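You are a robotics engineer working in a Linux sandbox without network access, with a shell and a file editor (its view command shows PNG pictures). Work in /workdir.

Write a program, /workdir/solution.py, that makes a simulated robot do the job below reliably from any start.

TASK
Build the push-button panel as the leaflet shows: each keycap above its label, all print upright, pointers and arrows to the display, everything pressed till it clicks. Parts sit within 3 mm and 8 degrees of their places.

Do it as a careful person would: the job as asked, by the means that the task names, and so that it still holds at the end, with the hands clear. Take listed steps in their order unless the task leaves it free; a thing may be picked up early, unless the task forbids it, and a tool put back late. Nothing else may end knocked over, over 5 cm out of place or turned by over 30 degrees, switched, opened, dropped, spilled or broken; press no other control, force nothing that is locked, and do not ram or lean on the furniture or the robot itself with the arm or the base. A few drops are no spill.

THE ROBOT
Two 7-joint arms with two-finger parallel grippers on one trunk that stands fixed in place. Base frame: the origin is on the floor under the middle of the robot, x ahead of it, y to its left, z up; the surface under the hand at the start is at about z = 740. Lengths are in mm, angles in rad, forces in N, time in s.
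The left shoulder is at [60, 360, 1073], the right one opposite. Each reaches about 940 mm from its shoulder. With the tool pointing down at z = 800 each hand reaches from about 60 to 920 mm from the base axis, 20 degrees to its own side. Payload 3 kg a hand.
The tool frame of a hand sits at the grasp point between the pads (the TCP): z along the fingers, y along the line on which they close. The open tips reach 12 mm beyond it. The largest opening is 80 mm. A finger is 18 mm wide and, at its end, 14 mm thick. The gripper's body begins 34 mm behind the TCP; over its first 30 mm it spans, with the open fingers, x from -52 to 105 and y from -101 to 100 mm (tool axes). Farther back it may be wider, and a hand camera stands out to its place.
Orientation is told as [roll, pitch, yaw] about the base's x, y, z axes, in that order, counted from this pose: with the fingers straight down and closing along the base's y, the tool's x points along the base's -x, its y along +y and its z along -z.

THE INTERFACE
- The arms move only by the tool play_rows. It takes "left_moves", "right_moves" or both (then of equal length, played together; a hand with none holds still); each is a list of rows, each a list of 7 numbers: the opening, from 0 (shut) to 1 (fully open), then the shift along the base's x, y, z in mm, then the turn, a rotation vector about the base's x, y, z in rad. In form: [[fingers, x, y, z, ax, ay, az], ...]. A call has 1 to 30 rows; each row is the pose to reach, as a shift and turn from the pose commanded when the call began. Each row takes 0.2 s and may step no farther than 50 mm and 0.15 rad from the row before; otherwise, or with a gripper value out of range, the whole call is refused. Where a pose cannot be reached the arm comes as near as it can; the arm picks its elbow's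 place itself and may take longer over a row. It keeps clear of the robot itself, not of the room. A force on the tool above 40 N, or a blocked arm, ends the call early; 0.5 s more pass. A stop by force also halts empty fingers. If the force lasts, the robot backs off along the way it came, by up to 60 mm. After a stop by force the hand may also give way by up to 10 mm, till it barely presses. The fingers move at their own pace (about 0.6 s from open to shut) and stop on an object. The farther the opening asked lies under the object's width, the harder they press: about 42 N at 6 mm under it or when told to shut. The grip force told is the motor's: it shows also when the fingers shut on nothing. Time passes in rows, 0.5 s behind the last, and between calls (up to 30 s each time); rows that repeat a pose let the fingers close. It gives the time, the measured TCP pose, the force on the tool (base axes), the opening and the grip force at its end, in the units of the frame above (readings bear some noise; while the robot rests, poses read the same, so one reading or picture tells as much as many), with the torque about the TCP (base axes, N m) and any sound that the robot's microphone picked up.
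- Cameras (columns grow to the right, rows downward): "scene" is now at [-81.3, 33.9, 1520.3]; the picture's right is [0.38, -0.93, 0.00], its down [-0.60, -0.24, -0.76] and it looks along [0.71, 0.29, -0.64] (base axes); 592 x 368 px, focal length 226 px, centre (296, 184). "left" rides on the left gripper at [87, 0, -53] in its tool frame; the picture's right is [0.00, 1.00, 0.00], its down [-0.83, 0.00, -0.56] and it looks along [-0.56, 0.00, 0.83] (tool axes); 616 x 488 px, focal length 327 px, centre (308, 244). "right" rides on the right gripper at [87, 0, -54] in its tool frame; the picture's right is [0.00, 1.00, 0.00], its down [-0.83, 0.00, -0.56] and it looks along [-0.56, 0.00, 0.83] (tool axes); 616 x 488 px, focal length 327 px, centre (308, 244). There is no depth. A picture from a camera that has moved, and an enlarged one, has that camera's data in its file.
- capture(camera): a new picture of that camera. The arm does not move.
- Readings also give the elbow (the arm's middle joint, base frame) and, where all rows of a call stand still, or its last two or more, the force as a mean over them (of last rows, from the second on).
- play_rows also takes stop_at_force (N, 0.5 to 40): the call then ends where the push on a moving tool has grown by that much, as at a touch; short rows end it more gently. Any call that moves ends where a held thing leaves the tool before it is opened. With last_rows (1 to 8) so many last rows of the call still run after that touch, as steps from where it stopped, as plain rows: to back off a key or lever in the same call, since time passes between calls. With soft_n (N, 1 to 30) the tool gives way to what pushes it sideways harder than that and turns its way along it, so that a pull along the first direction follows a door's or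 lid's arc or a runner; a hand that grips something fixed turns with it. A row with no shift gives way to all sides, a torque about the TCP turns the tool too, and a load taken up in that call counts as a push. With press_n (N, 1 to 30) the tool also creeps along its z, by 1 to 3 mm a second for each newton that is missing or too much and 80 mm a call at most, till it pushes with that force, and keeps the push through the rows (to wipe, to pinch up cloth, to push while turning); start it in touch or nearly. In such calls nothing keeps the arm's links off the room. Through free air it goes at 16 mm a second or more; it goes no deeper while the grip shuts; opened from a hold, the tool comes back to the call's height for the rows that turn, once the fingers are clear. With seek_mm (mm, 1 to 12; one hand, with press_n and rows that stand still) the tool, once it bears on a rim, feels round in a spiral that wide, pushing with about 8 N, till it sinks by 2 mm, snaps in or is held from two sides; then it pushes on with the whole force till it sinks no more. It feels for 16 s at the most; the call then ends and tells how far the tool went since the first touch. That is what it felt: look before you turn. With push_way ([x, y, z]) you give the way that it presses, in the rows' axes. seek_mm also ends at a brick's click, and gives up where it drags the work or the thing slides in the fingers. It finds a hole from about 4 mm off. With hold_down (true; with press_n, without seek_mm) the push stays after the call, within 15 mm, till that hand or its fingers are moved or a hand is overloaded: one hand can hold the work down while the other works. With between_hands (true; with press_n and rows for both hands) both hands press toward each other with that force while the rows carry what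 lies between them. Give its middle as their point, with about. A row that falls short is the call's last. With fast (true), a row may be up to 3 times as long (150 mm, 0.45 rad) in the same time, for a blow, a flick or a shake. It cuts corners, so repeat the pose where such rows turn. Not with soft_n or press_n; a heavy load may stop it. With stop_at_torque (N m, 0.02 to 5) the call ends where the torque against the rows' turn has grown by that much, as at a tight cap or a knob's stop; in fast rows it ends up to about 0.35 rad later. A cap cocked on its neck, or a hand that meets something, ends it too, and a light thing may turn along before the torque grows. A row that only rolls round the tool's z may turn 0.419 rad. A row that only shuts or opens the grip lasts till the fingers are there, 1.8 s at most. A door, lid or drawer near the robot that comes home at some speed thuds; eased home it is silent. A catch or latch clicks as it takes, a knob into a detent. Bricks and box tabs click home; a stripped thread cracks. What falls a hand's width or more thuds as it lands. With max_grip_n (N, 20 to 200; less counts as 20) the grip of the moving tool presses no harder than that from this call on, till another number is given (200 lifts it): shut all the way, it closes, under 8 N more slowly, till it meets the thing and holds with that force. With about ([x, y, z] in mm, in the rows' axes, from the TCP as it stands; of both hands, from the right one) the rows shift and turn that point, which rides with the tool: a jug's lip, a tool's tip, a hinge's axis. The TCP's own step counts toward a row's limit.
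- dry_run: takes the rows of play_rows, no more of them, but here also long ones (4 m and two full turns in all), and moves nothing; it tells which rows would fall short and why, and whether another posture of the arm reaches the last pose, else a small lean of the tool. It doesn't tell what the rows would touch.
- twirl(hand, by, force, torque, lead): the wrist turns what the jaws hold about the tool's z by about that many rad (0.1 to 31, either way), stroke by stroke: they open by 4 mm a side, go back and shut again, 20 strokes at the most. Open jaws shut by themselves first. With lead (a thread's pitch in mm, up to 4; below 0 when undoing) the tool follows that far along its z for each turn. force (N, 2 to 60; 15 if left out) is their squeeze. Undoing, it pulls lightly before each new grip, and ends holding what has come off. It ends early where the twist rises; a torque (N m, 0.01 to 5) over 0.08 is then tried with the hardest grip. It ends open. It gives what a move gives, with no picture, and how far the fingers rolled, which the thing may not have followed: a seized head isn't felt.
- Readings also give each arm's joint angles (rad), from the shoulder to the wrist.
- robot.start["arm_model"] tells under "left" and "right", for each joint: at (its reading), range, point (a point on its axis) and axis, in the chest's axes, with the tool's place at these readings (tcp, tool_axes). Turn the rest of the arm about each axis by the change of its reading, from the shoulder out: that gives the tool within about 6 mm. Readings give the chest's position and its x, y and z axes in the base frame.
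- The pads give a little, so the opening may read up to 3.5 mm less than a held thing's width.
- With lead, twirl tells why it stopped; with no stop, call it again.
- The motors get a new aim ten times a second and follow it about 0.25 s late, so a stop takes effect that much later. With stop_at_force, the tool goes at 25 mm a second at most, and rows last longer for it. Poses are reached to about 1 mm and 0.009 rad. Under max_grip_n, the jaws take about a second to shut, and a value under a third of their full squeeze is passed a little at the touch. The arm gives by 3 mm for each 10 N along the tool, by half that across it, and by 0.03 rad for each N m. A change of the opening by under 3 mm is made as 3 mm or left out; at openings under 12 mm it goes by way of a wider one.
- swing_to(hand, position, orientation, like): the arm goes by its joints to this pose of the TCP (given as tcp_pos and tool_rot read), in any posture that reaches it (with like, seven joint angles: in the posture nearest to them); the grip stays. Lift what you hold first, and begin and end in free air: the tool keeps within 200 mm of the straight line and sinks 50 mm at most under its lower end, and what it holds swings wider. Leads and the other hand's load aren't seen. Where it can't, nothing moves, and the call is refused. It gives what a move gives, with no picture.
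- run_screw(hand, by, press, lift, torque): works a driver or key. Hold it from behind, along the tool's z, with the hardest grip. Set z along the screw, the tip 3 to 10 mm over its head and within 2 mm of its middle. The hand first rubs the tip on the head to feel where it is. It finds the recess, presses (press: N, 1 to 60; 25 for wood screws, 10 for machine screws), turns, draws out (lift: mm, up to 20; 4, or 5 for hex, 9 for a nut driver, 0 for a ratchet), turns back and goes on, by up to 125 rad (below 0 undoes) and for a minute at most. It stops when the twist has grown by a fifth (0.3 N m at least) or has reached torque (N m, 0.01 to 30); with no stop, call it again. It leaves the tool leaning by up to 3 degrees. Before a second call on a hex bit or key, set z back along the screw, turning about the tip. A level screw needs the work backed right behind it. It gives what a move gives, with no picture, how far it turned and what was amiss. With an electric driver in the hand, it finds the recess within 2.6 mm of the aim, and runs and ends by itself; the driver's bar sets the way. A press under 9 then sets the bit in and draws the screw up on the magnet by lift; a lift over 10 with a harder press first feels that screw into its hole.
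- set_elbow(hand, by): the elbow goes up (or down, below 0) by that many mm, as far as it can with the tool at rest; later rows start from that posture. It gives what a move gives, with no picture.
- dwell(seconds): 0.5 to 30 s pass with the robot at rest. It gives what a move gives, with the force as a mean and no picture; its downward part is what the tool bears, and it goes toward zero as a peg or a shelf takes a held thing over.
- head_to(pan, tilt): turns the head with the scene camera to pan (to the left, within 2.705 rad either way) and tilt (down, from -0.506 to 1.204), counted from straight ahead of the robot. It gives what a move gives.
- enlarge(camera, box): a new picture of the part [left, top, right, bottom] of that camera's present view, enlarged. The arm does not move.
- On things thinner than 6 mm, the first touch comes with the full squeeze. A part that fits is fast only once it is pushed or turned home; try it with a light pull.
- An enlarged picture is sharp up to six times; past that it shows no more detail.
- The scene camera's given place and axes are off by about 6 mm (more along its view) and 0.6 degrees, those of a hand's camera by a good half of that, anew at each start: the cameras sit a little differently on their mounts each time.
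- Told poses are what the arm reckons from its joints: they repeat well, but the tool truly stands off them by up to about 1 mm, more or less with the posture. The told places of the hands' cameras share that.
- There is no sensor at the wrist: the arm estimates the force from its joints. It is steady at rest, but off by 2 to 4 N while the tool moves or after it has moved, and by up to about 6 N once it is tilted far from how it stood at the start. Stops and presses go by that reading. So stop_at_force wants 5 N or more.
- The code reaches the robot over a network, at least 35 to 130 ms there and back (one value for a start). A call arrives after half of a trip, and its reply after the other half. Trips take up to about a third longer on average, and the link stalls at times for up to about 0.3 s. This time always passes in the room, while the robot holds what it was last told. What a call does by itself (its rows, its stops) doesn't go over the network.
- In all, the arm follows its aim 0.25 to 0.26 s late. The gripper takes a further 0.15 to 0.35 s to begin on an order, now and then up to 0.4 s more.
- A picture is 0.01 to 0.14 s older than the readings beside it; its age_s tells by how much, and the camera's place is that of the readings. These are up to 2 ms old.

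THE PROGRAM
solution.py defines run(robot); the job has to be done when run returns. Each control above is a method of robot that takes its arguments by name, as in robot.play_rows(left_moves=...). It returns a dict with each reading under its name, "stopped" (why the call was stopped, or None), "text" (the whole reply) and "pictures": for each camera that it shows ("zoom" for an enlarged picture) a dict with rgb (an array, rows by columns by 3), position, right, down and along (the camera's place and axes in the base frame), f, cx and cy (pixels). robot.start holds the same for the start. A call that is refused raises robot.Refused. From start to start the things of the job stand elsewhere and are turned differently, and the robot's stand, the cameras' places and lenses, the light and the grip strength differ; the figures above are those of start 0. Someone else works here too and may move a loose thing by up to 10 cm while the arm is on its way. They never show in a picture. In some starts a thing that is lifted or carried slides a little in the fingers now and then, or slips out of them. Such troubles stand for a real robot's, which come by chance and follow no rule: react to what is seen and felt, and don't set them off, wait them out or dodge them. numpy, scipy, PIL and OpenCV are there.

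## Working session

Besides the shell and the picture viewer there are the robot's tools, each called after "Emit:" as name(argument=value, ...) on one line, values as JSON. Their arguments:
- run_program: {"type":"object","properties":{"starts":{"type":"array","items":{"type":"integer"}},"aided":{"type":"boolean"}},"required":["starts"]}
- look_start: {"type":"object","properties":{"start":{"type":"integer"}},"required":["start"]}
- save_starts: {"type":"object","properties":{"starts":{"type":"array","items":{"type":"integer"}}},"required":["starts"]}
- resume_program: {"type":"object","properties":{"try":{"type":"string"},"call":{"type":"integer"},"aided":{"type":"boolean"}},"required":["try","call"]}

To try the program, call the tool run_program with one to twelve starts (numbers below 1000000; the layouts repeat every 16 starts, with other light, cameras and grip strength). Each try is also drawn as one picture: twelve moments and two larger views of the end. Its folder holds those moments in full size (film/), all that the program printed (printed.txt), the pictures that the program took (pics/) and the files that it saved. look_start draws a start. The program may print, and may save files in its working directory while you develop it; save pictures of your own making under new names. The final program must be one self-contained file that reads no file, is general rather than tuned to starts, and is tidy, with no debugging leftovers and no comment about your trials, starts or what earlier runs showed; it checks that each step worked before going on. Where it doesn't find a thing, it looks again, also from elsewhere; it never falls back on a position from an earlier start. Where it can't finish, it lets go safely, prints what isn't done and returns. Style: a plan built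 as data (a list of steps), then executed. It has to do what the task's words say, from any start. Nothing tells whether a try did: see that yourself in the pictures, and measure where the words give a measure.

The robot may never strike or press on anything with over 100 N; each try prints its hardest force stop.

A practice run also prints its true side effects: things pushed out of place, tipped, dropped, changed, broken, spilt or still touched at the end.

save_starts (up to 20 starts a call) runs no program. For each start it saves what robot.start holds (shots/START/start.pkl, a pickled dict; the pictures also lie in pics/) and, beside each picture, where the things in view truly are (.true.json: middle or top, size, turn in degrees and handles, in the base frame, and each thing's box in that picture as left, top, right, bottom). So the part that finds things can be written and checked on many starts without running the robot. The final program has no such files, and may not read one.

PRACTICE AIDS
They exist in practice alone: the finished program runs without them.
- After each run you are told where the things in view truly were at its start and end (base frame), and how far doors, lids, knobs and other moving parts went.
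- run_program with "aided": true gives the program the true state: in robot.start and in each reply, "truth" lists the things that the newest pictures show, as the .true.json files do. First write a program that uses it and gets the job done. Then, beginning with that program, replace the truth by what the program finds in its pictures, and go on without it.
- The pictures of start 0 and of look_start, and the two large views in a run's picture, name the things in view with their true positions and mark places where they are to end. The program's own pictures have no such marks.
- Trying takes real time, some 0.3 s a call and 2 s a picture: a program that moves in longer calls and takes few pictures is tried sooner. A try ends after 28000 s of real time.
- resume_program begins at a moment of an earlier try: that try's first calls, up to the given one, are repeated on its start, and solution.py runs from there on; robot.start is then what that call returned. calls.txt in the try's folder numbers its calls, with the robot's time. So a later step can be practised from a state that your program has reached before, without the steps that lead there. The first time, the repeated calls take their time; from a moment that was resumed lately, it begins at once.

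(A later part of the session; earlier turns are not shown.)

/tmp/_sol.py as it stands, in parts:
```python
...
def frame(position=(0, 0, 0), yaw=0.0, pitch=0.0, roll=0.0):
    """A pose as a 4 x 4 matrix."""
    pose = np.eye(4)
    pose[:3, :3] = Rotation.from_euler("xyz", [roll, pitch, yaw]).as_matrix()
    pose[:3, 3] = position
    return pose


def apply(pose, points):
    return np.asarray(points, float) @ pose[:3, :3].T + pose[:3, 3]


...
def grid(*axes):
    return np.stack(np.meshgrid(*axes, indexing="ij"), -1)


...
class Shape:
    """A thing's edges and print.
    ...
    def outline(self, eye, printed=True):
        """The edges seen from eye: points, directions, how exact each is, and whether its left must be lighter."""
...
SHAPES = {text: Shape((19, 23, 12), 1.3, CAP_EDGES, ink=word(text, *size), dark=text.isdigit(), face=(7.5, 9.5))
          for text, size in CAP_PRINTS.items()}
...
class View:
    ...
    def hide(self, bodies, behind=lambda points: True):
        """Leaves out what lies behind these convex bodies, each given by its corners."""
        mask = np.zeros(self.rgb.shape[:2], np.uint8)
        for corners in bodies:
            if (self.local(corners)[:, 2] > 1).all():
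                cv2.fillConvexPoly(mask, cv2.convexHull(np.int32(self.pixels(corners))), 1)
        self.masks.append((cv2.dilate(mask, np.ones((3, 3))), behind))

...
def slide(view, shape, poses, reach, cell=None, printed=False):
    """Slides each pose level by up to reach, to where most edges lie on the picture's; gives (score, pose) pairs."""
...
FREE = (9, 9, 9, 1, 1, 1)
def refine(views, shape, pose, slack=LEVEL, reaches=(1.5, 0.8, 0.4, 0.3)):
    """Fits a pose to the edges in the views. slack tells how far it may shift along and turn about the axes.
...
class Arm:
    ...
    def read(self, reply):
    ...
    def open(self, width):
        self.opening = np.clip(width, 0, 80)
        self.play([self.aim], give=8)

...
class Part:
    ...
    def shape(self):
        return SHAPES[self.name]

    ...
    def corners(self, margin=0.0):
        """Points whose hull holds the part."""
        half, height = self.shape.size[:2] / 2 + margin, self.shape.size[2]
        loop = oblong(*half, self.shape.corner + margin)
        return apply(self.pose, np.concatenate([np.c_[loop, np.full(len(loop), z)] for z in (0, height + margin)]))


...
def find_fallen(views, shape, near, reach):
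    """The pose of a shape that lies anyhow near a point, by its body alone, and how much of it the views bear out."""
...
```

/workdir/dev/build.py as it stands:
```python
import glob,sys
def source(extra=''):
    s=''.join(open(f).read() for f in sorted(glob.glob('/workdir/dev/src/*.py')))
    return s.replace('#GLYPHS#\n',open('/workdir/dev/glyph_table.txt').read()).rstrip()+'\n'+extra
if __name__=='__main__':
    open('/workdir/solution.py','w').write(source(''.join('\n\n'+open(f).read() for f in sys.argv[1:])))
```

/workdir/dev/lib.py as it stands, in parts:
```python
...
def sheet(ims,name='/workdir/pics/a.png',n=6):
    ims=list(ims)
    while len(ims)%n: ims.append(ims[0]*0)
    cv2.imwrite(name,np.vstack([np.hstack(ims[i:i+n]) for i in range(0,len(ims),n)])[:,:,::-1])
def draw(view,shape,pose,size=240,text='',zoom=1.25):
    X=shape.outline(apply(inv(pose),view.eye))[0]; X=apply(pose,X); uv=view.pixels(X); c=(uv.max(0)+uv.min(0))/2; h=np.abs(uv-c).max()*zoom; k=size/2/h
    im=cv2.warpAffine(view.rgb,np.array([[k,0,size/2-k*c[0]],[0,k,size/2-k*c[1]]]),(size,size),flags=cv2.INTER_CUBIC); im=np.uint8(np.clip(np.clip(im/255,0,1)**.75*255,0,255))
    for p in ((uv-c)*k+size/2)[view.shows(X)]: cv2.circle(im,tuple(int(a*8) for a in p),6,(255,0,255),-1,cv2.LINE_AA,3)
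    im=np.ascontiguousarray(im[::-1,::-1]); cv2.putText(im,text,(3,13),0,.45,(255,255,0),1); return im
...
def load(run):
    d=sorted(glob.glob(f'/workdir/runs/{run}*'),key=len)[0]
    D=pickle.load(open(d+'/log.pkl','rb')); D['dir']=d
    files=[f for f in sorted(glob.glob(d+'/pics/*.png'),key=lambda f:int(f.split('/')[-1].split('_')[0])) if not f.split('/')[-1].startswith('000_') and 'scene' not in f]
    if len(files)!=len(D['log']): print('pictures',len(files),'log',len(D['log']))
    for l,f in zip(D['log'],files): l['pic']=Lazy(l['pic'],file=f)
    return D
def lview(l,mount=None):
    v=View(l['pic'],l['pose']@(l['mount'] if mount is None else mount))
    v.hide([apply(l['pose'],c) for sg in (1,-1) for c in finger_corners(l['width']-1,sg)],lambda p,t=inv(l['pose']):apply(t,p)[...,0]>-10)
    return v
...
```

```bash
cd /workdir/dev/src; cat i_work.py; cat ../hook.py ../e8.py ../e13.py ../drops.sh
```

```text
    # ---- looking closely

    def close_view(self, arm, point, radius, subject=None):
        """An enlarged picture round a point, leaving out what the parts before it cover."""
        view = arm.look(point, radius)
        limit = norm((point - view.eye)[:2]) if subject else np.inf
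        view.hide([part.corners(1.0) for part in self.bench.parts
                   if part is not subject and norm((part.middle - view.eye)[:2]) < limit])
        return view

    def lose(self, part):
        """Forgets where a part is; it will be looked for round its last place."""
        self.bench.parts.remove(part)
        self.lost = part

    def sight(self, arm, part):
        """Looks at a loose part and notes how it stands now; forgets it if it is gone."""
        view = self.close_view(arm, part.middle, part.shape.radius + 8, part)
        found = identify(view, part.pose[:3, 3], 9, [names for names in FAMILIES if part.name in names])
        if not found:
            self.lose(part)
            raise Mishap(f"the {part.name} is no longer there")
        part.name, part.pose = found.name, refine([view], found.shape, found.pose, UPRIGHT)[0]
        part.sightings += 1

    def check_hold(self, arm):
        """Finds how the part sits in the fingers."""
        part = arm.load
        view = arm.look(part.middle, part.shape.radius + 8)
        slid = [arm.pose @ frame((0, 0, z), pitch=pitch) @ arm.hold
                for z in (1, -2, -5) for pitch in np.linspace(-0.4, 0.4, 9)]
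        pose = locate(view, part.shape, part.pose, slid)
        if pose is None:
            raise Mishap(f"the {part.name} sits badly in the fingers")
        part.pose, arm.hold = pose, inv(arm.pose) @ pose

    def seat_here(self, arm, step, seat):
        """The seat's pose as the camera sees it from here, by the print on the panel round it."""
        panel = self.bench.panel
        view = self.close_view(arm, apply(panel, (*step.place, 0)), 62)
        pose, share = refine([view], self.labelled, panel, (1, 1, 0.3, 0.002, 0.002, 0.004), (1.2, 0.7, 0.4, 0.3))
        return pose @ inv(panel) @ seat if share > 0.4 else seat

    def inspect(self, arm, step, part, goal):
        """Looks how a part stands that was left at its seat; gives how far it is beside and above it."""
        seat = self.seat_here(arm, step, goal)
        view = self.close_view(arm, apply(seat, part.shape.middle), part.shape.radius + 8, part)
        pose = locate(view, part.shape, part.pose, [moved(seat, z * UP) for z in (0, 2.5, 5)])
        if pose is None:
            self.lose(part)
            raise Mishap(f"the {part.name} is not at its place")
        part.pose = pose
        return misplacement(part, seat, pose)

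    # ---- handling a part

    def as_planned(self, part, transfer):
        """Whether a close look shows a standing part as the transfer takes it to be."""
        name, planned = part.name, part.pose
        self.sight(transfer.arm, part)
        shift, turn = between(planned, part.pose)
        if name == "spring":
            spin, turn = frame(yaw=turn[2]), 0 * turn
            transfer.grip, transfer.goal = inv(spin) @ transfer.grip, transfer.goal @ spin
        return part.name == name and norm(shift) < 3 and norm(turn) < 0.08

    def pick(self, part, transfer):
        """Takes the part up; False if the transfer has to be planned anew."""
        arm, size, standing = transfer.arm, part.shape.size, self.bench.stands(part)
        arm.opening = transfer.width + transfer.play
        hand = part.pose @ transfer.grip
        self.travel(arm, moved(hand, (28 + 90 * max(0, hand[2, 0])) * UP))
        if standing and not self.as_planned(part, transfer):
            return False
        hand = part.pose @ transfer.grip
        arm.move(moved(hand, (np.ptp(part.corners()[:, 2]) + 3) * UP))
        arm.lower(hand, 3.0)
        narrow = transfer.width if transfer.final else min(size[:2] if standing else size)
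        blocked = norm(between(arm.pose, hand)[0]) > 2.2
        if not blocked:
            arm.open(narrow - 7)
        if blocked or not narrow - 3.5 < arm.width < transfer.width + 1.5:
            arm.open(transfer.width + transfer.play)
            arm.rise(28)
            self.bench.balks.append(hand)
            self.lose(part)
            raise Mishap(f"the fingers did not get round the {part.name}")
        if standing and not transfer.final and not part.shape.round and np.abs(size[:2] - arm.width).min() < 2:
            part.pose = part.pose @ frame(yaw=wrap(4 * heading(transfer.grip)) / 4)
        hold = inv(arm.pose) @ part.pose
        hold[1, 3] -= apply(hold, part.shape.middle)[1]
        arm.load, arm.hold, part.pressed = part, hold, False
        return True

    def let_go(self, arm, play):
        arm.load = None
        arm.open(arm.width + 1 + play)
        arm.rise(28)

    def lay_down(self, arm, goal):
        """Leaves the held part on the table."""
        part = arm.load
        self.travel(arm, moved(goal, 20 * UP) @ inv(arm.hold))
        if part.tilt < 0.05:
            with suppress(Mishap):
                self.check_hold(arm)
        arm.lower(moved(goal, -2 * UP) @ inv(arm.hold))
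        arm.ease()
        self.let_go(arm, 10)
        if part.tilt < 0.1:
            part.pose = frame((*part.pose[:2, 3], self.bench.table), heading(part.pose))
        else:
            self.lose(part)

    def insert(self, step, transfer):
        """Brings the held part to its place and presses it home."""
        arm, part, seat = transfer.arm, transfer.arm.load, transfer.goal

        def hand_at(height):
            return moved(seat, (height - step.depth) * UP) @ inv(arm.hold)

        def sunk():
            return part.pose[2, 3] < seat[2, 3] + 2.8

        self.travel(arm, hand_at(30))
        arm.clicked = False
        for _ in range(3):
            self.check_hold(arm)
            arm.move(hand_at(step.mouth + 10))
            seat = self.seat_here(arm, step, transfer.goal)
            self.check_hold(arm)
            hand = transfer.goal @ inv(arm.hold)
            fit = hand_fit(self.bench, arm, moved(hand, UP), transfer.width, RELEASES, self.bench.boxes(part), -1.0)
            if not fit:
                break
            arm.move(hand_at(step.mouth + 2.5))
            arm.lower(hand_at(step.depth - 1))
            if not sunk():
                arm.feel_in()
            if sunk():
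                arm.push(33 if step.clicks else 10)
                self.let_go(arm, min(fit[1], transfer.release))
                return
            arm.rise(10)
        raise Mishap(f"the {part.name} does not go on")

    def press(self, arm, part):
        """Presses a part that stands on its place home with the fingertips."""
        shape = part.shape
        arm.opening = 2 * shape.hole[0] + 1 if shape.hole else 0
        tops = [part.pose @ frame((0, 0, shape.size[2] + TIP), yaw) for yaw in (pi / 2, -pi / 2, 0, pi)]
        top = min(tops[:2] if shape.hole else tops, key=lambda pose: norm(between(arm.pose, pose)[1]))
        self.travel(arm, moved(top, 8 * UP))
        arm.clicked, part.pressed = False, True
        arm.lower(moved(top, -2 * UP))
        arm.push(36)
        arm.rise(8)
        arm.open(60)
        arm.rise(12)

    # ---- carrying out a step

    def loose_part(self, step):
        """A loose part that looks like the step's, or else one that may do so on a closer look."""
        loose = [part for part in self.bench.parts if not part.seated]
        for part in loose:
            if part.name == step.part:
                return part
        for part in loose:
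            if part.name == TWINS.get(step.part) and part.sightings < 2:
                part.name, part.pose = step.part, part.pose @ frame(yaw=pi)
                return part
        return None

    def choose(self, step):
        """The loose part for a step. Looks for a lost part first, and over the whole table if none is known."""
        if self.lost and self.bench.lacks(self.lost.name):
            self.scan_round(self.lost.middle)
            if self.bench.lacks(self.lost.name):
                self.search_fallen(self.lost)
        for arm in self.arms:
            if not self.loose_part(step):
                self.survey(arm)
        if not self.loose_part(step):
            raise Mishap(f"the {step.part} was not found")
        return self.loose_part(step)

    def attempt(self, step, part):
        """Takes the part a stage nearer to being fitted."""
        seats = step.seats(self.bench.panel)
        seat = min(seats, key=lambda seat: misplacement(part, seat, part.pose))
        if misplacement(part, seat, part.pose)[0] < 3.5 and not part.pressed:
            self.press(self.busy, part)
        else:
            transfer = plan_transfer(self.bench, self.arms, part, seats)
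            if transfer is None:
                self.lose(part)
                raise Mishap(f"no way to take the {step.part}")
            if not self.pick(part, transfer):
                return
            if not transfer.final:
                self.lay_down(transfer.arm, transfer.goal)
                return
            self.insert(step, transfer)
            seat = transfer.goal
        beside, above = self.inspect(self.busy, step, part, seat)
        home = part.pressed and above < 1.3 if step.clicks else above < 1.8
        if self.busy.clicked or home and beside < 2.5:
            part.pose, part.seated, self.fitted[step] = seat, True, part

    def free_hands(self):
        """Puts down what a hand still holds, and notes what one has lost."""
        for arm in self.arms:
            if arm.load and arm.holding:
                if arm.wound:
                    self.park(arm)
                self.lay_down(arm, moved(arm.load.pose, free_spots(self.bench, arm.load)[0] - arm.load.foot))
            elif arm.load:
                self.lose(arm.load)
                arm.load = None

    def carry_out(self, step):
        """Works at a step till its part is fitted."""
        trouble = f"the {step.part} does not stay at its place"
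        for _ in range(14):
            try:
                self.free_hands()
                self.attempt(step, self.choose(step))
            except Mishap as mishap:
                trouble = str(mishap)
            if step in self.fitted:
                return
        raise Mishap(trouble)

    def review(self):
        """Looks at the finished panel, and takes back each step whose printed part is not seen at its place."""
        unseen = {step: part for step, part in self.fitted.items() if part.shape.ink and part.shape is not RING}
        for arm in self.arms[::-1]:
            point = apply(self.bench.panel, (0, 61 * arm.hand, 10))
            self.travel(arm, arm.drawn_in(arm.viewpoint(point, 190, 0, 0.1)))
            view = arm.look(point, 80)
            panel = refine([view], self.labelled, self.bench.panel, LEVEL, (2, 1, 0.6, 0.4))[0]
            for step, part in list(unseen.items()):
                seat = panel @ inv(self.bench.panel) @ part.pose
                pose = refine([view], part.shape, seat)[0]
                if misplacement(part, seat, pose)[0] < 3 and print_match(view, part.shape, [pose])[0] > 0.5:
                    del unseen[step]
        for step in unseen:
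            del self.fitted[step]

    def finish(self):
        """Leaves both hands empty and clear of the work."""
        with suppress(Mishap):
            self.free_hands()
        for arm in self.arms:
            if arm.load:
                arm.lower(moved(arm.aim, (self.bench.table - arm.load.foot[2]) * UP))
                self.let_go(arm, 6)
            with suppress(Mishap):
                self.park(arm)


def run(robot):
    job, plan = Job(robot), []
    try:
        job.prepare()
        plan = make_plan(job.stems)
        for step in plan:
            job.carry_out(step)
        job.review()
    except (Mishap, robot.Refused) as trouble:
        print(f"Stopped: {trouble}.")
    if job.bench:
        job.finish()
    undone = [step.part for step in plan if step not in job.fitted] if plan else ["the whole panel"]
    print(f"Not done: {', '.join(undone)}." if undone else "The panel is built.")
import pickle, sys as _sys, time as _time
LOG = []
def note(*a):
    with open('notes.txt', 'a') as f: print(*a, file=f)
np.set_printoptions(precision=2, suppress=True, linewidth=200)
def extra(r):
    return ' | '.join(l for l in r['text'].split('\n') if not l.startswith(('stop','left_','right_','chest','head','time','left joints','right joints')))
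_View = View.__init__
def _init(self, picture, pose):
    _View(self, picture, pose); self.picture = picture
View.__init__ = _init
_look = Arm.look
def _look2(arm, *a):
    v = _look(arm, *a); fr = _sys._getframe(1)
    while fr.f_code.co_name.startswith(('<', 'close_view')): fr = fr.f_back
    LOG.append(dict(tag=fr.f_code.co_name, pic={k: x for k, x in v.picture.items() if k != 'rgb'}, n=len(LOG), side=arm.side, pose=arm.pose.copy(), mount=arm.mount.copy(), width=arm.width, args=a, to_world=arm.to_world, step=STATE.get('step')))
    return v
Arm.look = _look2
STATE = {}
def _trace(name, show, owner=None):
    f = getattr(owner, name) if owner else globals()[name]
    def g(*a, **k):
        try: r = f(*a, **k)
        except Exception as e:
            note('  !', name, repr(e)); raise
        t = show(r, *a, **k)
        if t is not None: note(name, *t)
        return r
    setattr(owner, name, g) if owner else globals().__setitem__(name, g)
_trace('fit_camera', lambda r, s, p: (len(s), r[0][:3, 3], r[1][:3, 3], round(heading(r[1]) * 1000, 1), round(r[2], 2)) if len(s) > 6 else None)
_trace('sight_labels', lambda r, *a: LOG[-1].update(seen=r) or (('none',) if r is None else None), Job)
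_trace('follow', lambda *a, **k: None, Job)
def save(job, **k):
    b = job.bench
    pickle.dump(dict(log=LOG, panel=b.panel, stems=job.stems, leaflets=b.leaflets, clutter=b.clutter, parts=[(p.name, p.pose) for p in b.parts], moves=MOVES, mounts={a.side: a.mount for a in job.arms}, to_world=job.arms[1].to_world, start={k: v for k, v in job.robot.start.items()}, **k), open('log.pkl', 'wb'))
def _wrap_robot(robot):
    f = robot.play_rows
    class R:
        def __getattr__(s, k): return getattr(robot, k)
        def play_rows(s, **k):
            r = f(**k); STATE['reply'] = r; return r
    return R()
_play = Arm.play
MOVES = []
def _play2(arm, poses, *a, **k):
    try: r = _play(arm, poses, *a, **k)
    except Mishap:
        note('LOST', arm.pose[:3, 3], arm.width, extra(STATE['reply'])[:300], STATE['reply']['stopped']); raise
    fr = _sys._getframe(1); tag = fr.f_code.co_name + '<' + fr.f_back.f_code.co_name
    MOVES.append(dict(tag=tag, step=STATE.get('step'), side=arm.side, goal=poses[-1], joints=arm.joints, pose=arm.pose, force=arm.force, width=arm.width, t=r['time'], text=extra(r), stopped=r['stopped']))
    if STATE.get('step'):
        sh, tu = between(poses[-1], arm.pose)
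        note(f"    {r['time']:.1f} {arm.side[0]} {tag:18s}", arm.pose[:3, 3], 'err', sh, (tu * 1000).round(), 'F', arm.force.round(1), 'w', arm.width, np.round(arm.joints, 1) if 'follow' in tag else '', extra(r)[:200], (r['stopped'] or '')[:90].replace('the force on the tool ',''))
    return r
Arm.play = _play2
def _p(T): return f"{T[:3, 3]} {np.degrees(Rotation.from_matrix(T[:3, :3]).as_euler('xyz')).round(1)}"
_trace('plan_transfer', lambda t, b, a, p, s: (p.name, _p(p.pose), t and (t.arm.side, _p(t.grip), t.play, t.release, round(t.cost, 1), t.final)))
_trace('sight', lambda r, j, a, p: LOG[-1].update(part=(p.name, p.pose)) or (p.name, _p(p.pose)), Job)
_trace('check_hold', lambda r, j, a: LOG[-1].update(part=(a.load.name, a.load.pose)) or (_p(a.hold),), Job)
_trace('pick', lambda r, j, p, t: (r, r and _p(t.arm.hold)), Job)
_trace('seat_here', lambda r, j, a, s, g: LOG[-1].update(seen=r @ inv(g) @ j.bench.panel, parts=[(p.name, p.pose) for p in j.bench.parts]) or (between(g, r)[0], (between(g, r)[1] * 1000).round(1)), Job)
_trace('inspect', lambda r, j, a, st, p, s: LOG[-1].update(part=(p.name, p.pose), seat=s) or (np.round(r, 1), 'CLICK' if a.clicked else 'silent'), Job)
_trace('unwind', lambda r, a, p: (a.side, a.pose[:3, 3], a.joints), Arm)
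for _n in ('attempt', 'free_hands', 'choose', 'scan_round'): _trace(_n, lambda *a: None, Job)
_trace('press', lambda r, j, a, p: (a.clicked,), Job)
_trace('feel_in', lambda r, a: (a.load.pose[:3, 3],), Arm)
_carry = Job.carry_out
def _carry2(job, step):
    if not STATE.get('first'): STATE['first'] = [(p.name, p.pose) for p in job.bench.parts]; note(len(STATE['first']), 'parts')
    STATE['step'] = step.part; note('==', step.part, round(_time.process_time())); _carry(job, step)
Job.carry_out = _carry2
_init0 = Job.__init__
def _init1(job, robot): _init0(job, robot); STATE['job'] = job
Job.__init__ = _init1
_run = run
def run(robot):
    try: _run(_wrap_robot(robot))
    finally:
        if STATE['job'].bench: save(STATE['job'], first=STATE.get('first'))
_trace('find_fallen', lambda r, v, s, n, *a: LOG[-1].update(fallen=(STATE['job'].lost.name, r[0], len(v)), near=n, parts=[(p.name, p.pose) for p in STATE['job'].bench.parts]) or (len(v), n, apply(r[0], s.middle), round(r[1], 2)))
_trace('right_way_up', lambda r, v, s, p: LOG[-1].update(fallen=(STATE['job'].lost.name, r, len(v))) or ('tilt', round(np.degrees(np.arccos(np.clip(r[2, 2], -1, 1))))))
_trace('plan_righting', lambda t, b, a, p: t and ('hand', _p(p.pose @ t.grip), 'w', round(t.width), 'to', round(np.degrees(np.arccos(np.clip(t.goal[2, 2], -1, 1))))))
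_insert = Job.insert
_done = set()
def _insert2(job, step, t):
    arm, part, b = t.arm, t.arm.load, job.bench
    rng = STATE.setdefault('rng', np.random.default_rng(int(job.robot.start['pictures']['left']['rgb'].sum()) % 1000))
    if step in _done or rng.random() > DROP: _done.add(step); return _insert(job, step, t)
    _done.add(step)
    a, z = part.pose[:3, 3], t.goal[:3, 3]
    line = np.linspace(a, z, 200); loc = apply(inv(b.panel), line)
    ok = line[(np.abs(loc[:, :2]) < (100, 160)).all(1)]
    at = ok[rng.integers(len(ok))] if rng.random() > 0.1 else z
    way = unit((z - a) * (1, 1, 0)) * (at is not z)
    goal = frame((*at[:2], b.panel[2, 3] + 30), heading(t.goal) + (rng.uniform(-.5, .5) if at is not z else 0)) @ inv(arm.hold)
    job.travel(arm, moved(goal, -way * 70))
    w = arm.opening; rows = arm.rows([moved(goal, way * d) for d in (-35, 0, 20)])
    for r in rows[arm.side + '_moves']: r[0] = min(1, (arm.width + 10) / 80)
    arm.read(job.robot.play_rows(**rows)); arm.aim = moved(goal, way * 20)
    arm.load = None; arm.opening = arm.width; arm.rise(25); arm.open(w); arm.load = part
    note('DROP at', apply(inv(b.panel), at)[:2].round())
    raise Mishap('dropped')
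Job.insert = _insert2
_carry3 = Job.carry_out
def _carry4(job, step):
    try: _carry3(job, step)
    except Mishap as e:
        note('FAILED', step.part, e); STATE['fails'] = STATE.get('fails', 0) + 1
        if STATE['fails'] > 1: raise
Job.carry_out = _carry4
DROP = 1.0
#!/bin/bash
# one line per step of a drop test
awk '/^== /{printf "\n%s:",$2; next} /^DROP/{printf " DROP%s%s",$3,$4$5; next} /^find_fallen/{printf " f%s",$NF; next} /^right_way_up/{printf "/t%s",$NF; next} /^plan_righting/{printf " R>%s",$NF; next} /^plan_transfer.*None/{printf " NOWAY"; next} /^pick True/{printf " pick"; next} /^pick False/{printf " replan"; next} /^  ! (attempt|free_hands|choose)/{m=$0; sub(/.*Mishap\(./,"",m); sub(/.\)$/,"",m); if (m!="dropped") printf " !(%s)",m; next} /^press/{printf " press"; next} /^inspect/{printf " %s%s%s",$2,$3,$4; next} /^FAILED/{printf " FAILED"}' /workdir/runs/$1/notes.txt | sed 's/np.float64//g' | cut -c1-${2:-330}; echo
```

```bash
cd /workdir/dev; ./drops.sh 028_start4 600; cat lib.py; ls /workdir/runs/028_start4; ls /workdir/runs/028_start4/pics | wc -l
```

```text
display: pick DROP[47.62.] f0.89/t0 R>0 pick pick [0.3-0.
bezel: pick DROP[54.77.] f0.75/t18 R>10 pick pick [0.40.5]CLICK
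blue: pick DROP[33.127.] f0.72/t21 R>4 pick pick [0.7-0.4]
orange: pick DROP[-28.62.] f0.89/t15 R>7 pick pick [0.70.1]silent
knob: pick DROP[4.87.] f0.29 f0.3 f0.17 pick [0.80.4]CLICK
knob: f0.26 f0.25 f0.13 !(the knob was not found) f0.22 f0.24 f0.15 !(the knob was not found) f0.23 f0.32 f0.15 !(the knob was not found) f0.24 f0.13 f0.28 !(the knob was not found) f0.25 f0.13 f0.37 !(the knob was not found) f0.31 f0.29 f0.13 !(the knob was not found) f0.26 f0.3 f0.15 !(the knob was not found) f0.24 f0.18 f0.32 !(the knob was not found) f0.21 f0.15 f0.27 !(the knob was not found) f0.27 f0.15 f0.26 !(the knob was not found) f0.24 f0.15 f0.33 !(the knob was not found) f0.15 f0.31 f0.32 !(the knob was not found) f0.22 f0.16 f0.32 !(the knob was not found) f0.21 f0.27 f0.12 !(the
spring: f0.26 f0.32 f0.16 pick DROP[-20.91.] f0.11 f0.83/t1 R>1 pick pick [1.31.2]silent
OPEN: pick DROP[-77.139.] !(the OPEN is no longer there) !(the OPEN is no longer there) !(the OPEN is no longer there) !(the OPEN is no longer there) !(the OPEN is no longer there) f0.74/t12 R>12 pick pick [0.10.1]CLICK
1: pick DROP[-5.-101.] f0.97/t1 R>1 pick pick [0.80.2]CLICK
2: pick DROP[37.-145.] pick [0.61.]
3: pick DROP[57.-102.] f0.8/t90 R>13 pick pick [0.41.]
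4: pick DROP[23.-42.] f0.88/t29 R>12 pick pick [0.80.8]CLICK
5: pick DROP[-5.-132.] pick [0.20.8]CLICK
6: pick pick DROP[-15.-93.] f0.53 f0.21 f0.45 replan f0.34 f0.2 f0.41 replan f0.24 f0.43 f0.38 !(the 6 was not found) f0.5 f0.2 f0.41 !(the 6 was not found) f0.19 f0.38 f0.46 !(the 6 was not found) f0.2 f0.48 f0.31 !(the 6 was not found) f0.52 f0.24 f0.48 !(the 6 was not found) f0.5 f0.37 f0.46 !(the 6 was not found) f0.27 f0.28 f0.5 !(the 6 was not found) f0.21 f0.35 f0.44 !(the 6 was not found) f0.53 f0.3 f0.36 !(the 6 was not found) f0.42 f0.32 f0.53 !(the 6 was not found) FAILED

import sys,pickle,json,glob,time
sys.path.insert(0,'/workdir/dev')
import build
open('/tmp/_sol.py','w').write(build.source())
exec(compile(build.source(),'/tmp/_sol.py','exec'))
np.set_printoptions(precision=2,suppress=True,linewidth=200)
def sheet(ims,name='/workdir/pics/a.png',n=6):
    ims=list(ims)
    while len(ims)%n: ims.append(ims[0]*0)
    cv2.imwrite(name,np.vstack([np.hstack(ims[i:i+n]) for i in range(0,len(ims),n)])[:,:,::-1])
def draw(view,shape,pose,size=240,text='',zoom=1.25):
    X=shape.outline(apply(inv(pose),view.eye))[0]; X=apply(pose,X); uv=view.pixels(X); c=(uv.max(0)+uv.min(0))/2; h=np.abs(uv-c).max()*zoom; k=size/2/h
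    im=cv2.warpAffine(view.rgb,np.array([[k,0,size/2-k*c[0]],[0,k,size/2-k*c[1]]]),(size,size),flags=cv2.INTER_CUBIC); im=np.uint8(np.clip(np.clip(im/255,0,1)**.75*255,0,255))
    for p in ((uv-c)*k+size/2)[view.shows(X)]: cv2.circle(im,tuple(int(a*8) for a in p),6,(255,0,255),-1,cv2.LINE_AA,3)
    im=np.ascontiguousarray(im[::-1,::-1]); cv2.putText(im,text,(3,13),0,.45,(255,255,0),1); return im
def flat(view,pose,z,hx,hy,res):
    P=apply(pose,grid(np.arange(hx,-hx,-res)-res/2,np.arange(hy,-hy,-res)-res/2,[z])[:,:,0]); return np.uint8(np.clip(view.colours(view.pixels(P)),0,255))
class Lazy(dict):
    def __missing__(s,k):
        assert k=='rgb'; return cv2.imread(s['file'])[:,:,::-1]
def load(run):
    d=sorted(glob.glob(f'/workdir/runs/{run}*'),key=len)[0]
    D=pickle.load(open(d+'/log.pkl','rb')); D['dir']=d
    files=[f for f in sorted(glob.glob(d+'/pics/*.png'),key=lambda f:int(f.split('/')[-1].split('_')[0])) if not f.split('/')[-1].startswith('000_') and 'scene' not in f]
    if len(files)!=len(D['log']): print('pictures',len(files),'log',len(D['log']))
    for l,f in zip(D['log'],files): l['pic']=Lazy(l['pic'],file=f)
    return D
def lview(l,mount=None):
    v=View(l['pic'],l['pose']@(l['mount'] if mount is None else mount))
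    v.hide([apply(l['pose'],c) for sg in (1,-1) for c in finger_corners(l['width']-1,sg)],lambda p,t=inv(l['pose']):apply(t,p)[...,0]>-10)
    return v
def truth(start):
    T={}
    for f in glob.glob(f'/workdir/shots/{start%16}/pics/*.true.json'):
        for t in json.load(open(f))['things']: T[(t['name'],*t['centre'])]=t
    return list(T.values())
calls.txt
film
film.png
log.pkl
notes.txt
pics
printed.txt
solution.py
3900
```

```bash
cd /workdir/dev; cat > t42.py <<'E'
from lib import *
D=load('028_start4'); L=D['log']
ims=[]
for step,count in (('knob',3),('6',6)):
    ks=[i for i,l in enumerate(L) if l.get('fallen') and l['step']==step][:count]
    for i in ks:
        name,pose,n=L[i]['fallen']
        print(i,name,n,L[i]['near'],apply(pose,SHAPES[name].middle))
        for l in L[i-2:i+1]:
            v=lview(l); sh=SHAPES[name]
            ims.append(draw(v,Shape(sh.size,sh.corner,sh.edges),pose,260,f'{i} {name}',2.2))
sheet(ims)
E
python t42.py
```

```text
233 knob 3 [677.46  65.   768.85] [657.85  74.35 788.03]
236 knob 3 [745.12  -8.35 768.85] [739.87 -14.78 789.6 ]
239 knob 3 [650.46  64.94 768.85] [650.28  66.18 774.53]
1380 6 3 [683.47  60.51 768.85] [690.97  59.93 780.15]
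1383 6 3 [692.57  14.03 768.85] [682.88  15.55 779.4 ]
1386 6 3 [701.77 -74.45 768.85] [685.84 -86.47 757.9 ]
1393 6 3 [683.47  60.51 768.85] [673.99  61.34 758.21]
1396 6 3 [692.57  14.03 768.85] [678.89  16.06 776.68]
1399 6 3 [698.77 -75.96 768.85] [686.92 -83.84 753.93]
```

View /workdir/pics/a.png

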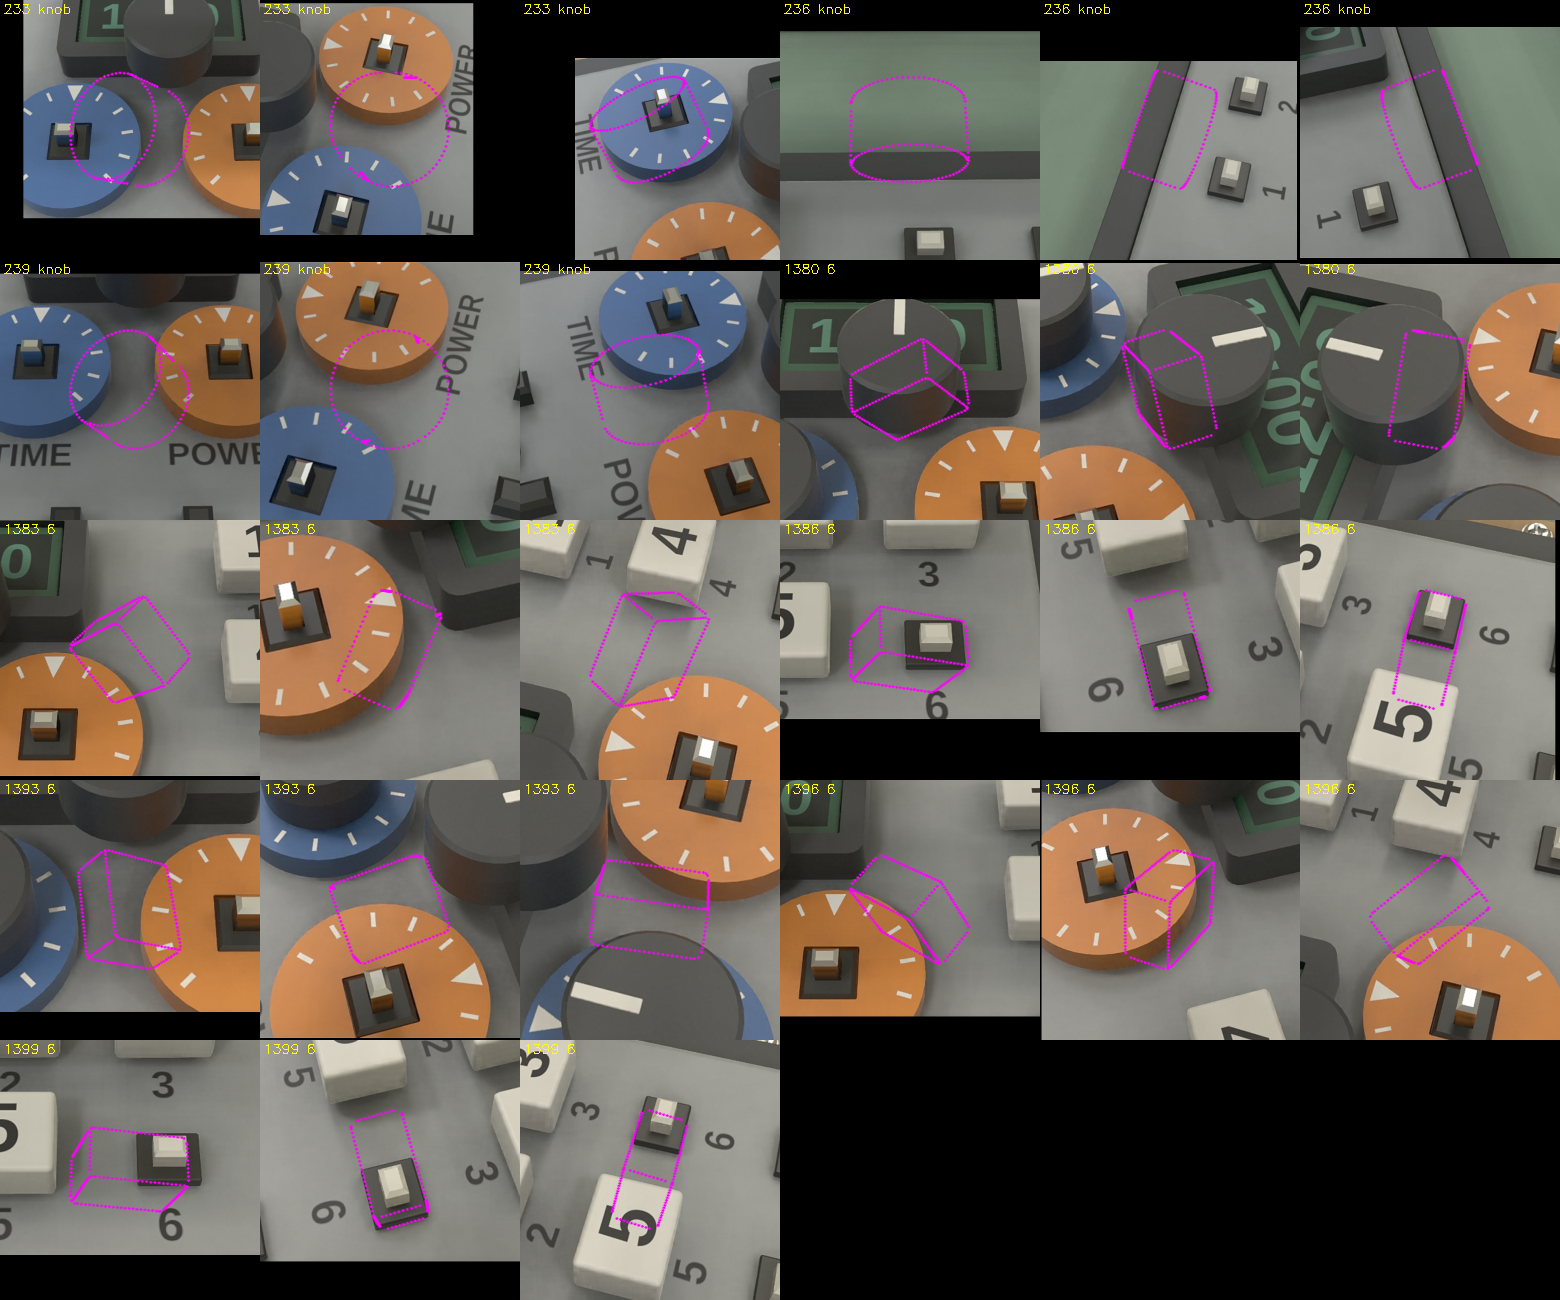

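```bash
cd /workdir/dev; cat > t43.py <<'E'
from lib import *
D=load(sys.argv[1]); L=D['log']
ims=[]
CUBE=grid(*[(-1,1)]*3).reshape(-1,3)
def cover(v,parts):
    for p in parts:
        c=p.corners(1.0); v.hide([c],lambda P,top=c[:,2].max(): P[...,2]<top)
    v.hide(np.concatenate([apply(p.pose,p.shape.outline(apply(inv(p.pose),v.eye))[0]) for p in parts])[:,None]+CUBE)
todo=[(i,None) for i,l in enumerate(L) if l.get('fallen') and 'near' in l and (l['step'] not in('knob','6'))]+[(1380,'knob'),(1380,'6'),(1383,'6'),(1386,'6'),(233,'knob'),(239,'knob')]
for i,nm in todo:
    name,pose,n=L[i]['fallen']; name=nm or name
    views=[lview(l) for l in L[i-n+1:i+1]]
    parts=[Part(*p) for p in L[i]['parts']]
    t=time.time()
    for v in views: cover(v,parts)
    t1=time.time()-t
    near=L[i]['near'].copy()
    if near[2]>760: near[2]=779
    sh=SHAPES[name]
    p,s=find_fallen(views,sh,near,18)
    print(i,name,near,apply(pose,sh.middle),apply(p,sh.middle),round(s,2),round(t1,1),round(time.time()-t,1))
    for v in views: ims.append(draw(v,Shape(sh.size,sh.corner,sh.edges),p,170,f'{i} {name} {s:.2f}',1.8))
sheet(ims,n=9)
E
python t43.py 028_start4
```

```text
162 display [687.95  71.02 779.  ] [689.25  71.42 765.1 ] [689.25  71.42 765.1 ] 0.89 0.2 3.7
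176 bezel [722.33 123.6  779.  ] [721.48 110.15 772.81] [721.48 110.15 772.83] 0.75 0.2 4.5
197 blue ring [705.76 156.56 748.85] [705.66 157.73 751.3 ] [705.66 157.73 751.3 ] 0.72 0.2 4.7
211 orange ring [615.91  88.86 779.  ] [619.9   88.34 769.54] [619.9   88.34 769.54] 0.9 0.2 4.7
1219 knob [678.96  63.5  779.  ] [657.74  70.27 790.15] [659.5   69.7  795.31] 0.15 0.2 5.1
1222 knob [745.12  -8.35 779.  ] [739.99   0.58 789.77] [751.25 -18.32 771.61] 0.31 0.2 5.3
1225 knob [647.46  66.43 779.  ] [633.99  74.63 770.66] [628.37  64.62 785.77] 0.18 0.2 5.2
1238 spring [678.96  63.5  779.  ] [688.8   61.35 767.46] [682.13  60.64 776.38] 0.1 0.2 13.4
1241 spring [677.31 131.   779.  ] [677.58 127.16 765.68] [677.58 127.17 765.93] 0.81 0.2 13.7
1283 OPEN [567.73 166.75 748.85] [568.93 170.79 751.1 ] [568.93 170.79 751.1 ] 0.74 0.2 4.1
1304 1 [ 643.37 -119.58  779.  ] [ 643.62 -118.27  765.96] [ 643.62 -118.28  765.95] 0.97 0.2 6.5
1329 3 [ 678.07 -206.5   748.85] [ 678.55 -208.11  749.6 ] [ 678.55 -208.11  749.6 ] 0.8 0.2 6.6
1348 4 [677.78 -79.   779.  ] [677.85 -80.19 770.11] [677.85 -80.19 770.11] 0.88 0.2 6.4
1380 knob [683.47  60.51 779.  ] [693.96  60.16 780.26] [700.91  60.49 771.47] 0.46 0.2 5.0
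1380 6 [683.47  60.51 779.  ] [690.97  59.93 780.15] [677.29  62.42 757.39] 0.33 0.2 6.2
1383 6 [692.57  14.03 779.  ] [682.88  15.55 779.4 ] [692.77   8.53 800.36] 0.27 0.2 6.3
1386 6 [701.77 -74.45 779.  ] [685.84 -86.47 757.9 ] [684.41 -89.88 776.28] 0.37 0.2 6.4
233 knob [677.46  65.   779.  ] [657.85  74.35 788.03] [660.94  65.33 800.58] 0.16 0.2 5.1
239 knob [650.46  64.94 779.  ] [650.28  66.18 774.53] [664.16  69.64 779.66] 0.1 0.2 5.2
```

View /workdir/pics/a.png

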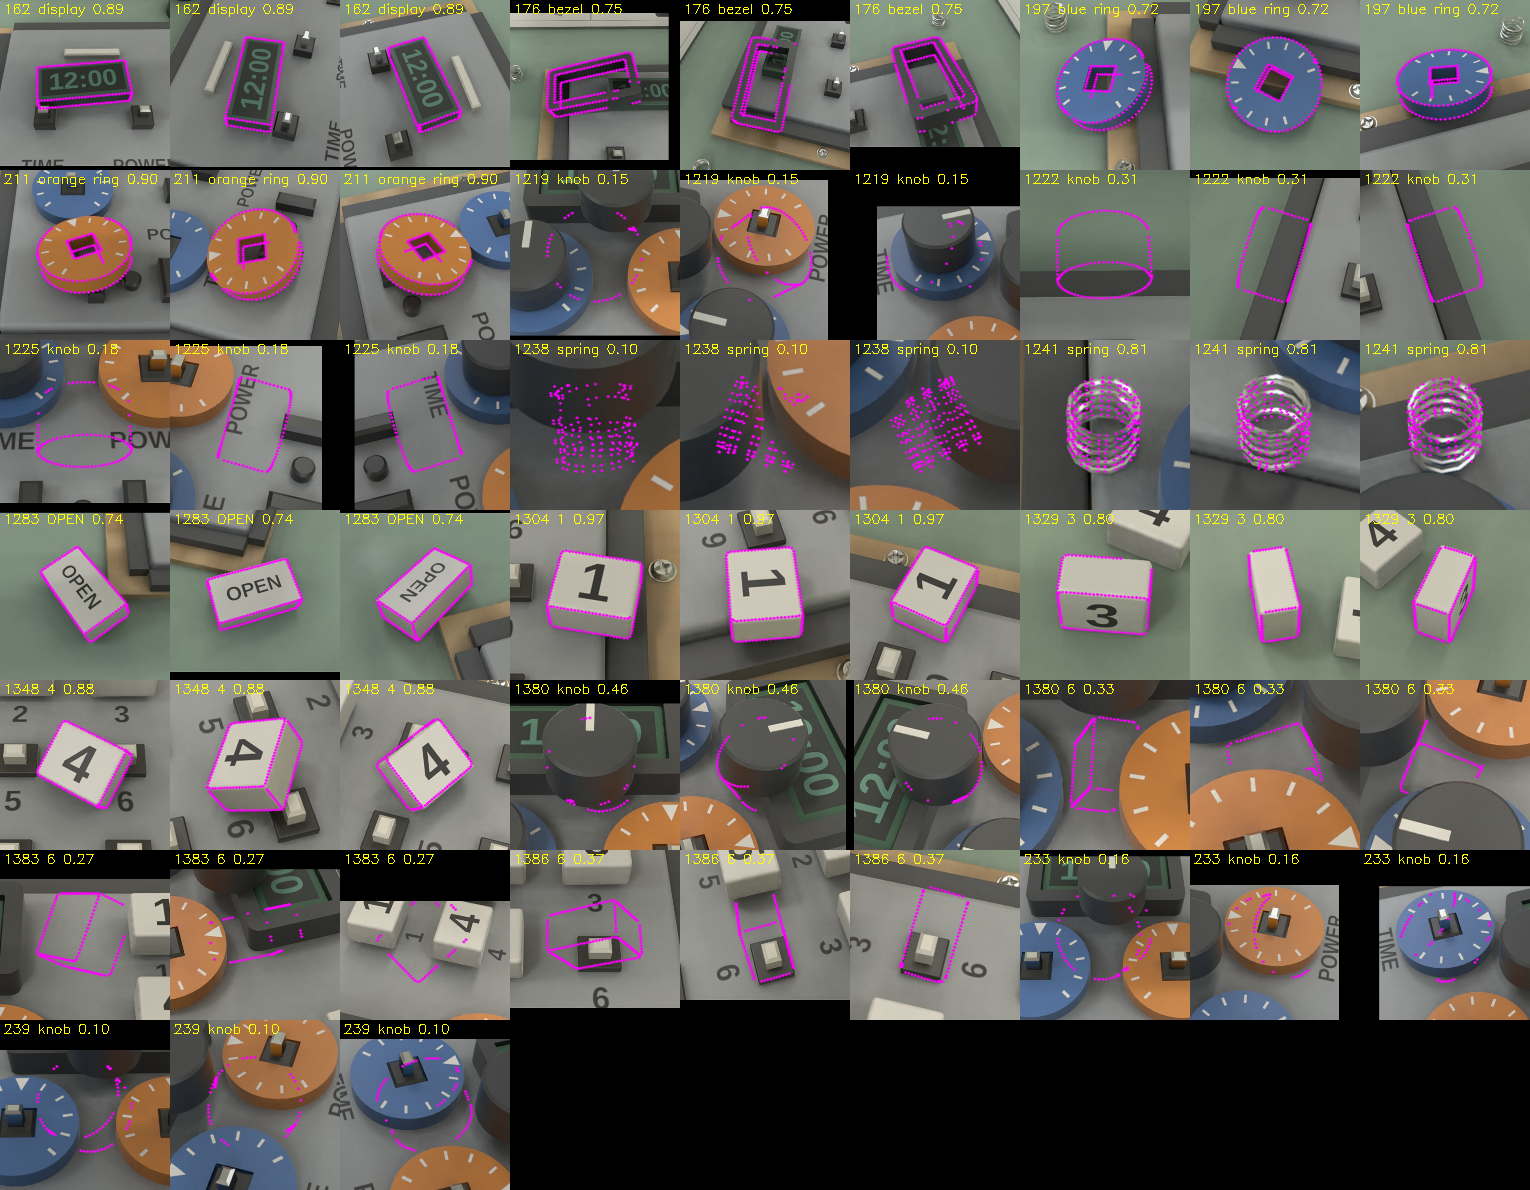

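```bash
cd /workdir/dev; python - <<'E'
s=open('t43.py').read()
s=s.replace("def cover(v,parts):","def cover(v,parts,name):").replace("    v.hide(np.concatenate([apply(p.pose,p.shape.outline(apply(inv(p.pose),v.eye))[0]) for p in parts])[:,None]+CUBE)","    v.hide([c for p in parts if p.shape.edges is SHAPES[name].edges for c in apply(p.pose,p.shape.outline(apply(inv(p.pose),v.eye),False)[0])[:,None]+CUBE])").replace("cover(v,parts)\n    t1","cover(v,parts,name)\n    t1")
open('t43.py','w').write(s)
E
python t43.py 028_start4
```

```text
162 display [687.95  71.02 779.  ] [689.25  71.42 765.1 ] [689.25  71.42 765.1 ] 0.89 0.0 3.6
176 bezel [722.33 123.6  779.  ] [721.48 110.15 772.81] [721.44 109.99 773.05] 0.75 0.0 4.4
197 blue ring [705.76 156.56 748.85] [705.66 157.73 751.3 ] [705.66 157.73 751.3 ] 0.72 0.0 4.7
211 orange ring [615.91  88.86 779.  ] [619.9   88.34 769.54] [619.9   88.34 769.54] 0.9 0.0 4.6
1219 knob [678.96  63.5  779.  ] [657.74  70.27 790.15] [658.07  57.23 792.52] 0.24 0.0 5.4
1222 knob [745.12  -8.35 779.  ] [739.99   0.58 789.77] [751.25 -18.32 771.61] 0.31 0.0 5.1
1225 knob [647.46  66.43 779.  ] [633.99  74.63 770.66] [652.2   58.73 795.97] 0.21 0.0 5.2
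1238 spring [678.96  63.5  779.  ] [688.8   61.35 767.46] [663.18  51.56 788.49] 0.23 0.0 14.3
1241 spring [677.31 131.   779.  ] [677.58 127.16 765.68] [677.61 127.15 765.94] 0.81 0.0 13.9
1283 OPEN [567.73 166.75 748.85] [568.93 170.79 751.1 ] [568.93 170.79 751.1 ] 0.74 0.0 4.0
1304 1 [ 643.37 -119.58  779.  ] [ 643.62 -118.27  765.96] [ 643.62 -118.28  765.95] 0.97 0.1 6.3
1329 3 [ 678.07 -206.5   748.85] [ 678.55 -208.11  749.6 ] [ 678.55 -208.11  749.6 ] 0.8 0.1 6.4
1348 4 [677.78 -79.   779.  ] [677.85 -80.19 770.11] [677.85 -80.19 770.11] 0.88 0.1 6.4
1380 knob [683.47  60.51 779.  ] [693.96  60.16 780.26] [667.36  59.56 804.9 ] 0.22 0.0 5.3
1380 6 [683.47  60.51 779.  ] [690.97  59.93 780.15] [676.49  42.58 772.74] 0.31 0.1 6.3
1383 6 [692.57  14.03 779.  ] [682.88  15.55 779.4 ] [675.43  29.88 776.35] 0.29 0.1 6.2
1386 6 [701.77 -74.45 779.  ] [685.84 -86.47 757.9 ] [685.59 -85.14 769.09] 0.35 0.1 6.3
233 knob [677.46  65.   779.  ] [657.85  74.35 788.03] [660.45  73.45 797.05] 0.24 0.0 5.3
239 knob [650.46  64.94 779.  ] [650.28  66.18 774.53] [652.61  72.93 794.62] 0.22 0.0 5.4
```

```bash
cd /workdir/dev; cat > t44.py <<'E'
from lib import *
D=load('028_start4'); L=D['log']
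i=1380; ims=[]
sh=SHAPES['knob']; body=Shape(sh.size,sh.corner,sh.edges)
views=[lview(l) for l in L[i-2:i+1]]
parts=[Part(*p) for p in L[i]['parts']]
for v in views:
    for p in parts:
        c=p.corners(1.0); v.hide([c],lambda P,top=c[:,2].max(): P[...,2]<top)
p,s=refine(views,body,frame((699,62,773)),FREE,(3,2,1.5,1,.6,.4)); print(p[:3,3],s)
for v in views: ims.append(draw(v,body,p,300,f'{s:.2f}',1.5))
for near in [(697,62,779),(690,62,779),(683,60,779)]:
    p,s=find_fallen(views,sh,np.array(near,float),18); print(apply(p,sh.middle),s)
    for v in views: ims.append(draw(v,body,p,300,f'{s:.2f}',1.5))
print([slide(v,body,[frame((699,62,773))],10,1.5)[0][0] for v in views])
sheet(ims,n=3)
E
python t44.py
```

```text
[699.21  61.87 772.22] 0.5730792316926772
[698.78  62.18 781.37] 0.6004165426956264
[682.89  51.38 798.7 ] 0.22651413189771202
[667.93  57.98 803.97] 0.23055198973042365
[np.float32(0.19686072), np.float32(0.16252106), np.float32(0.22634053)]
```

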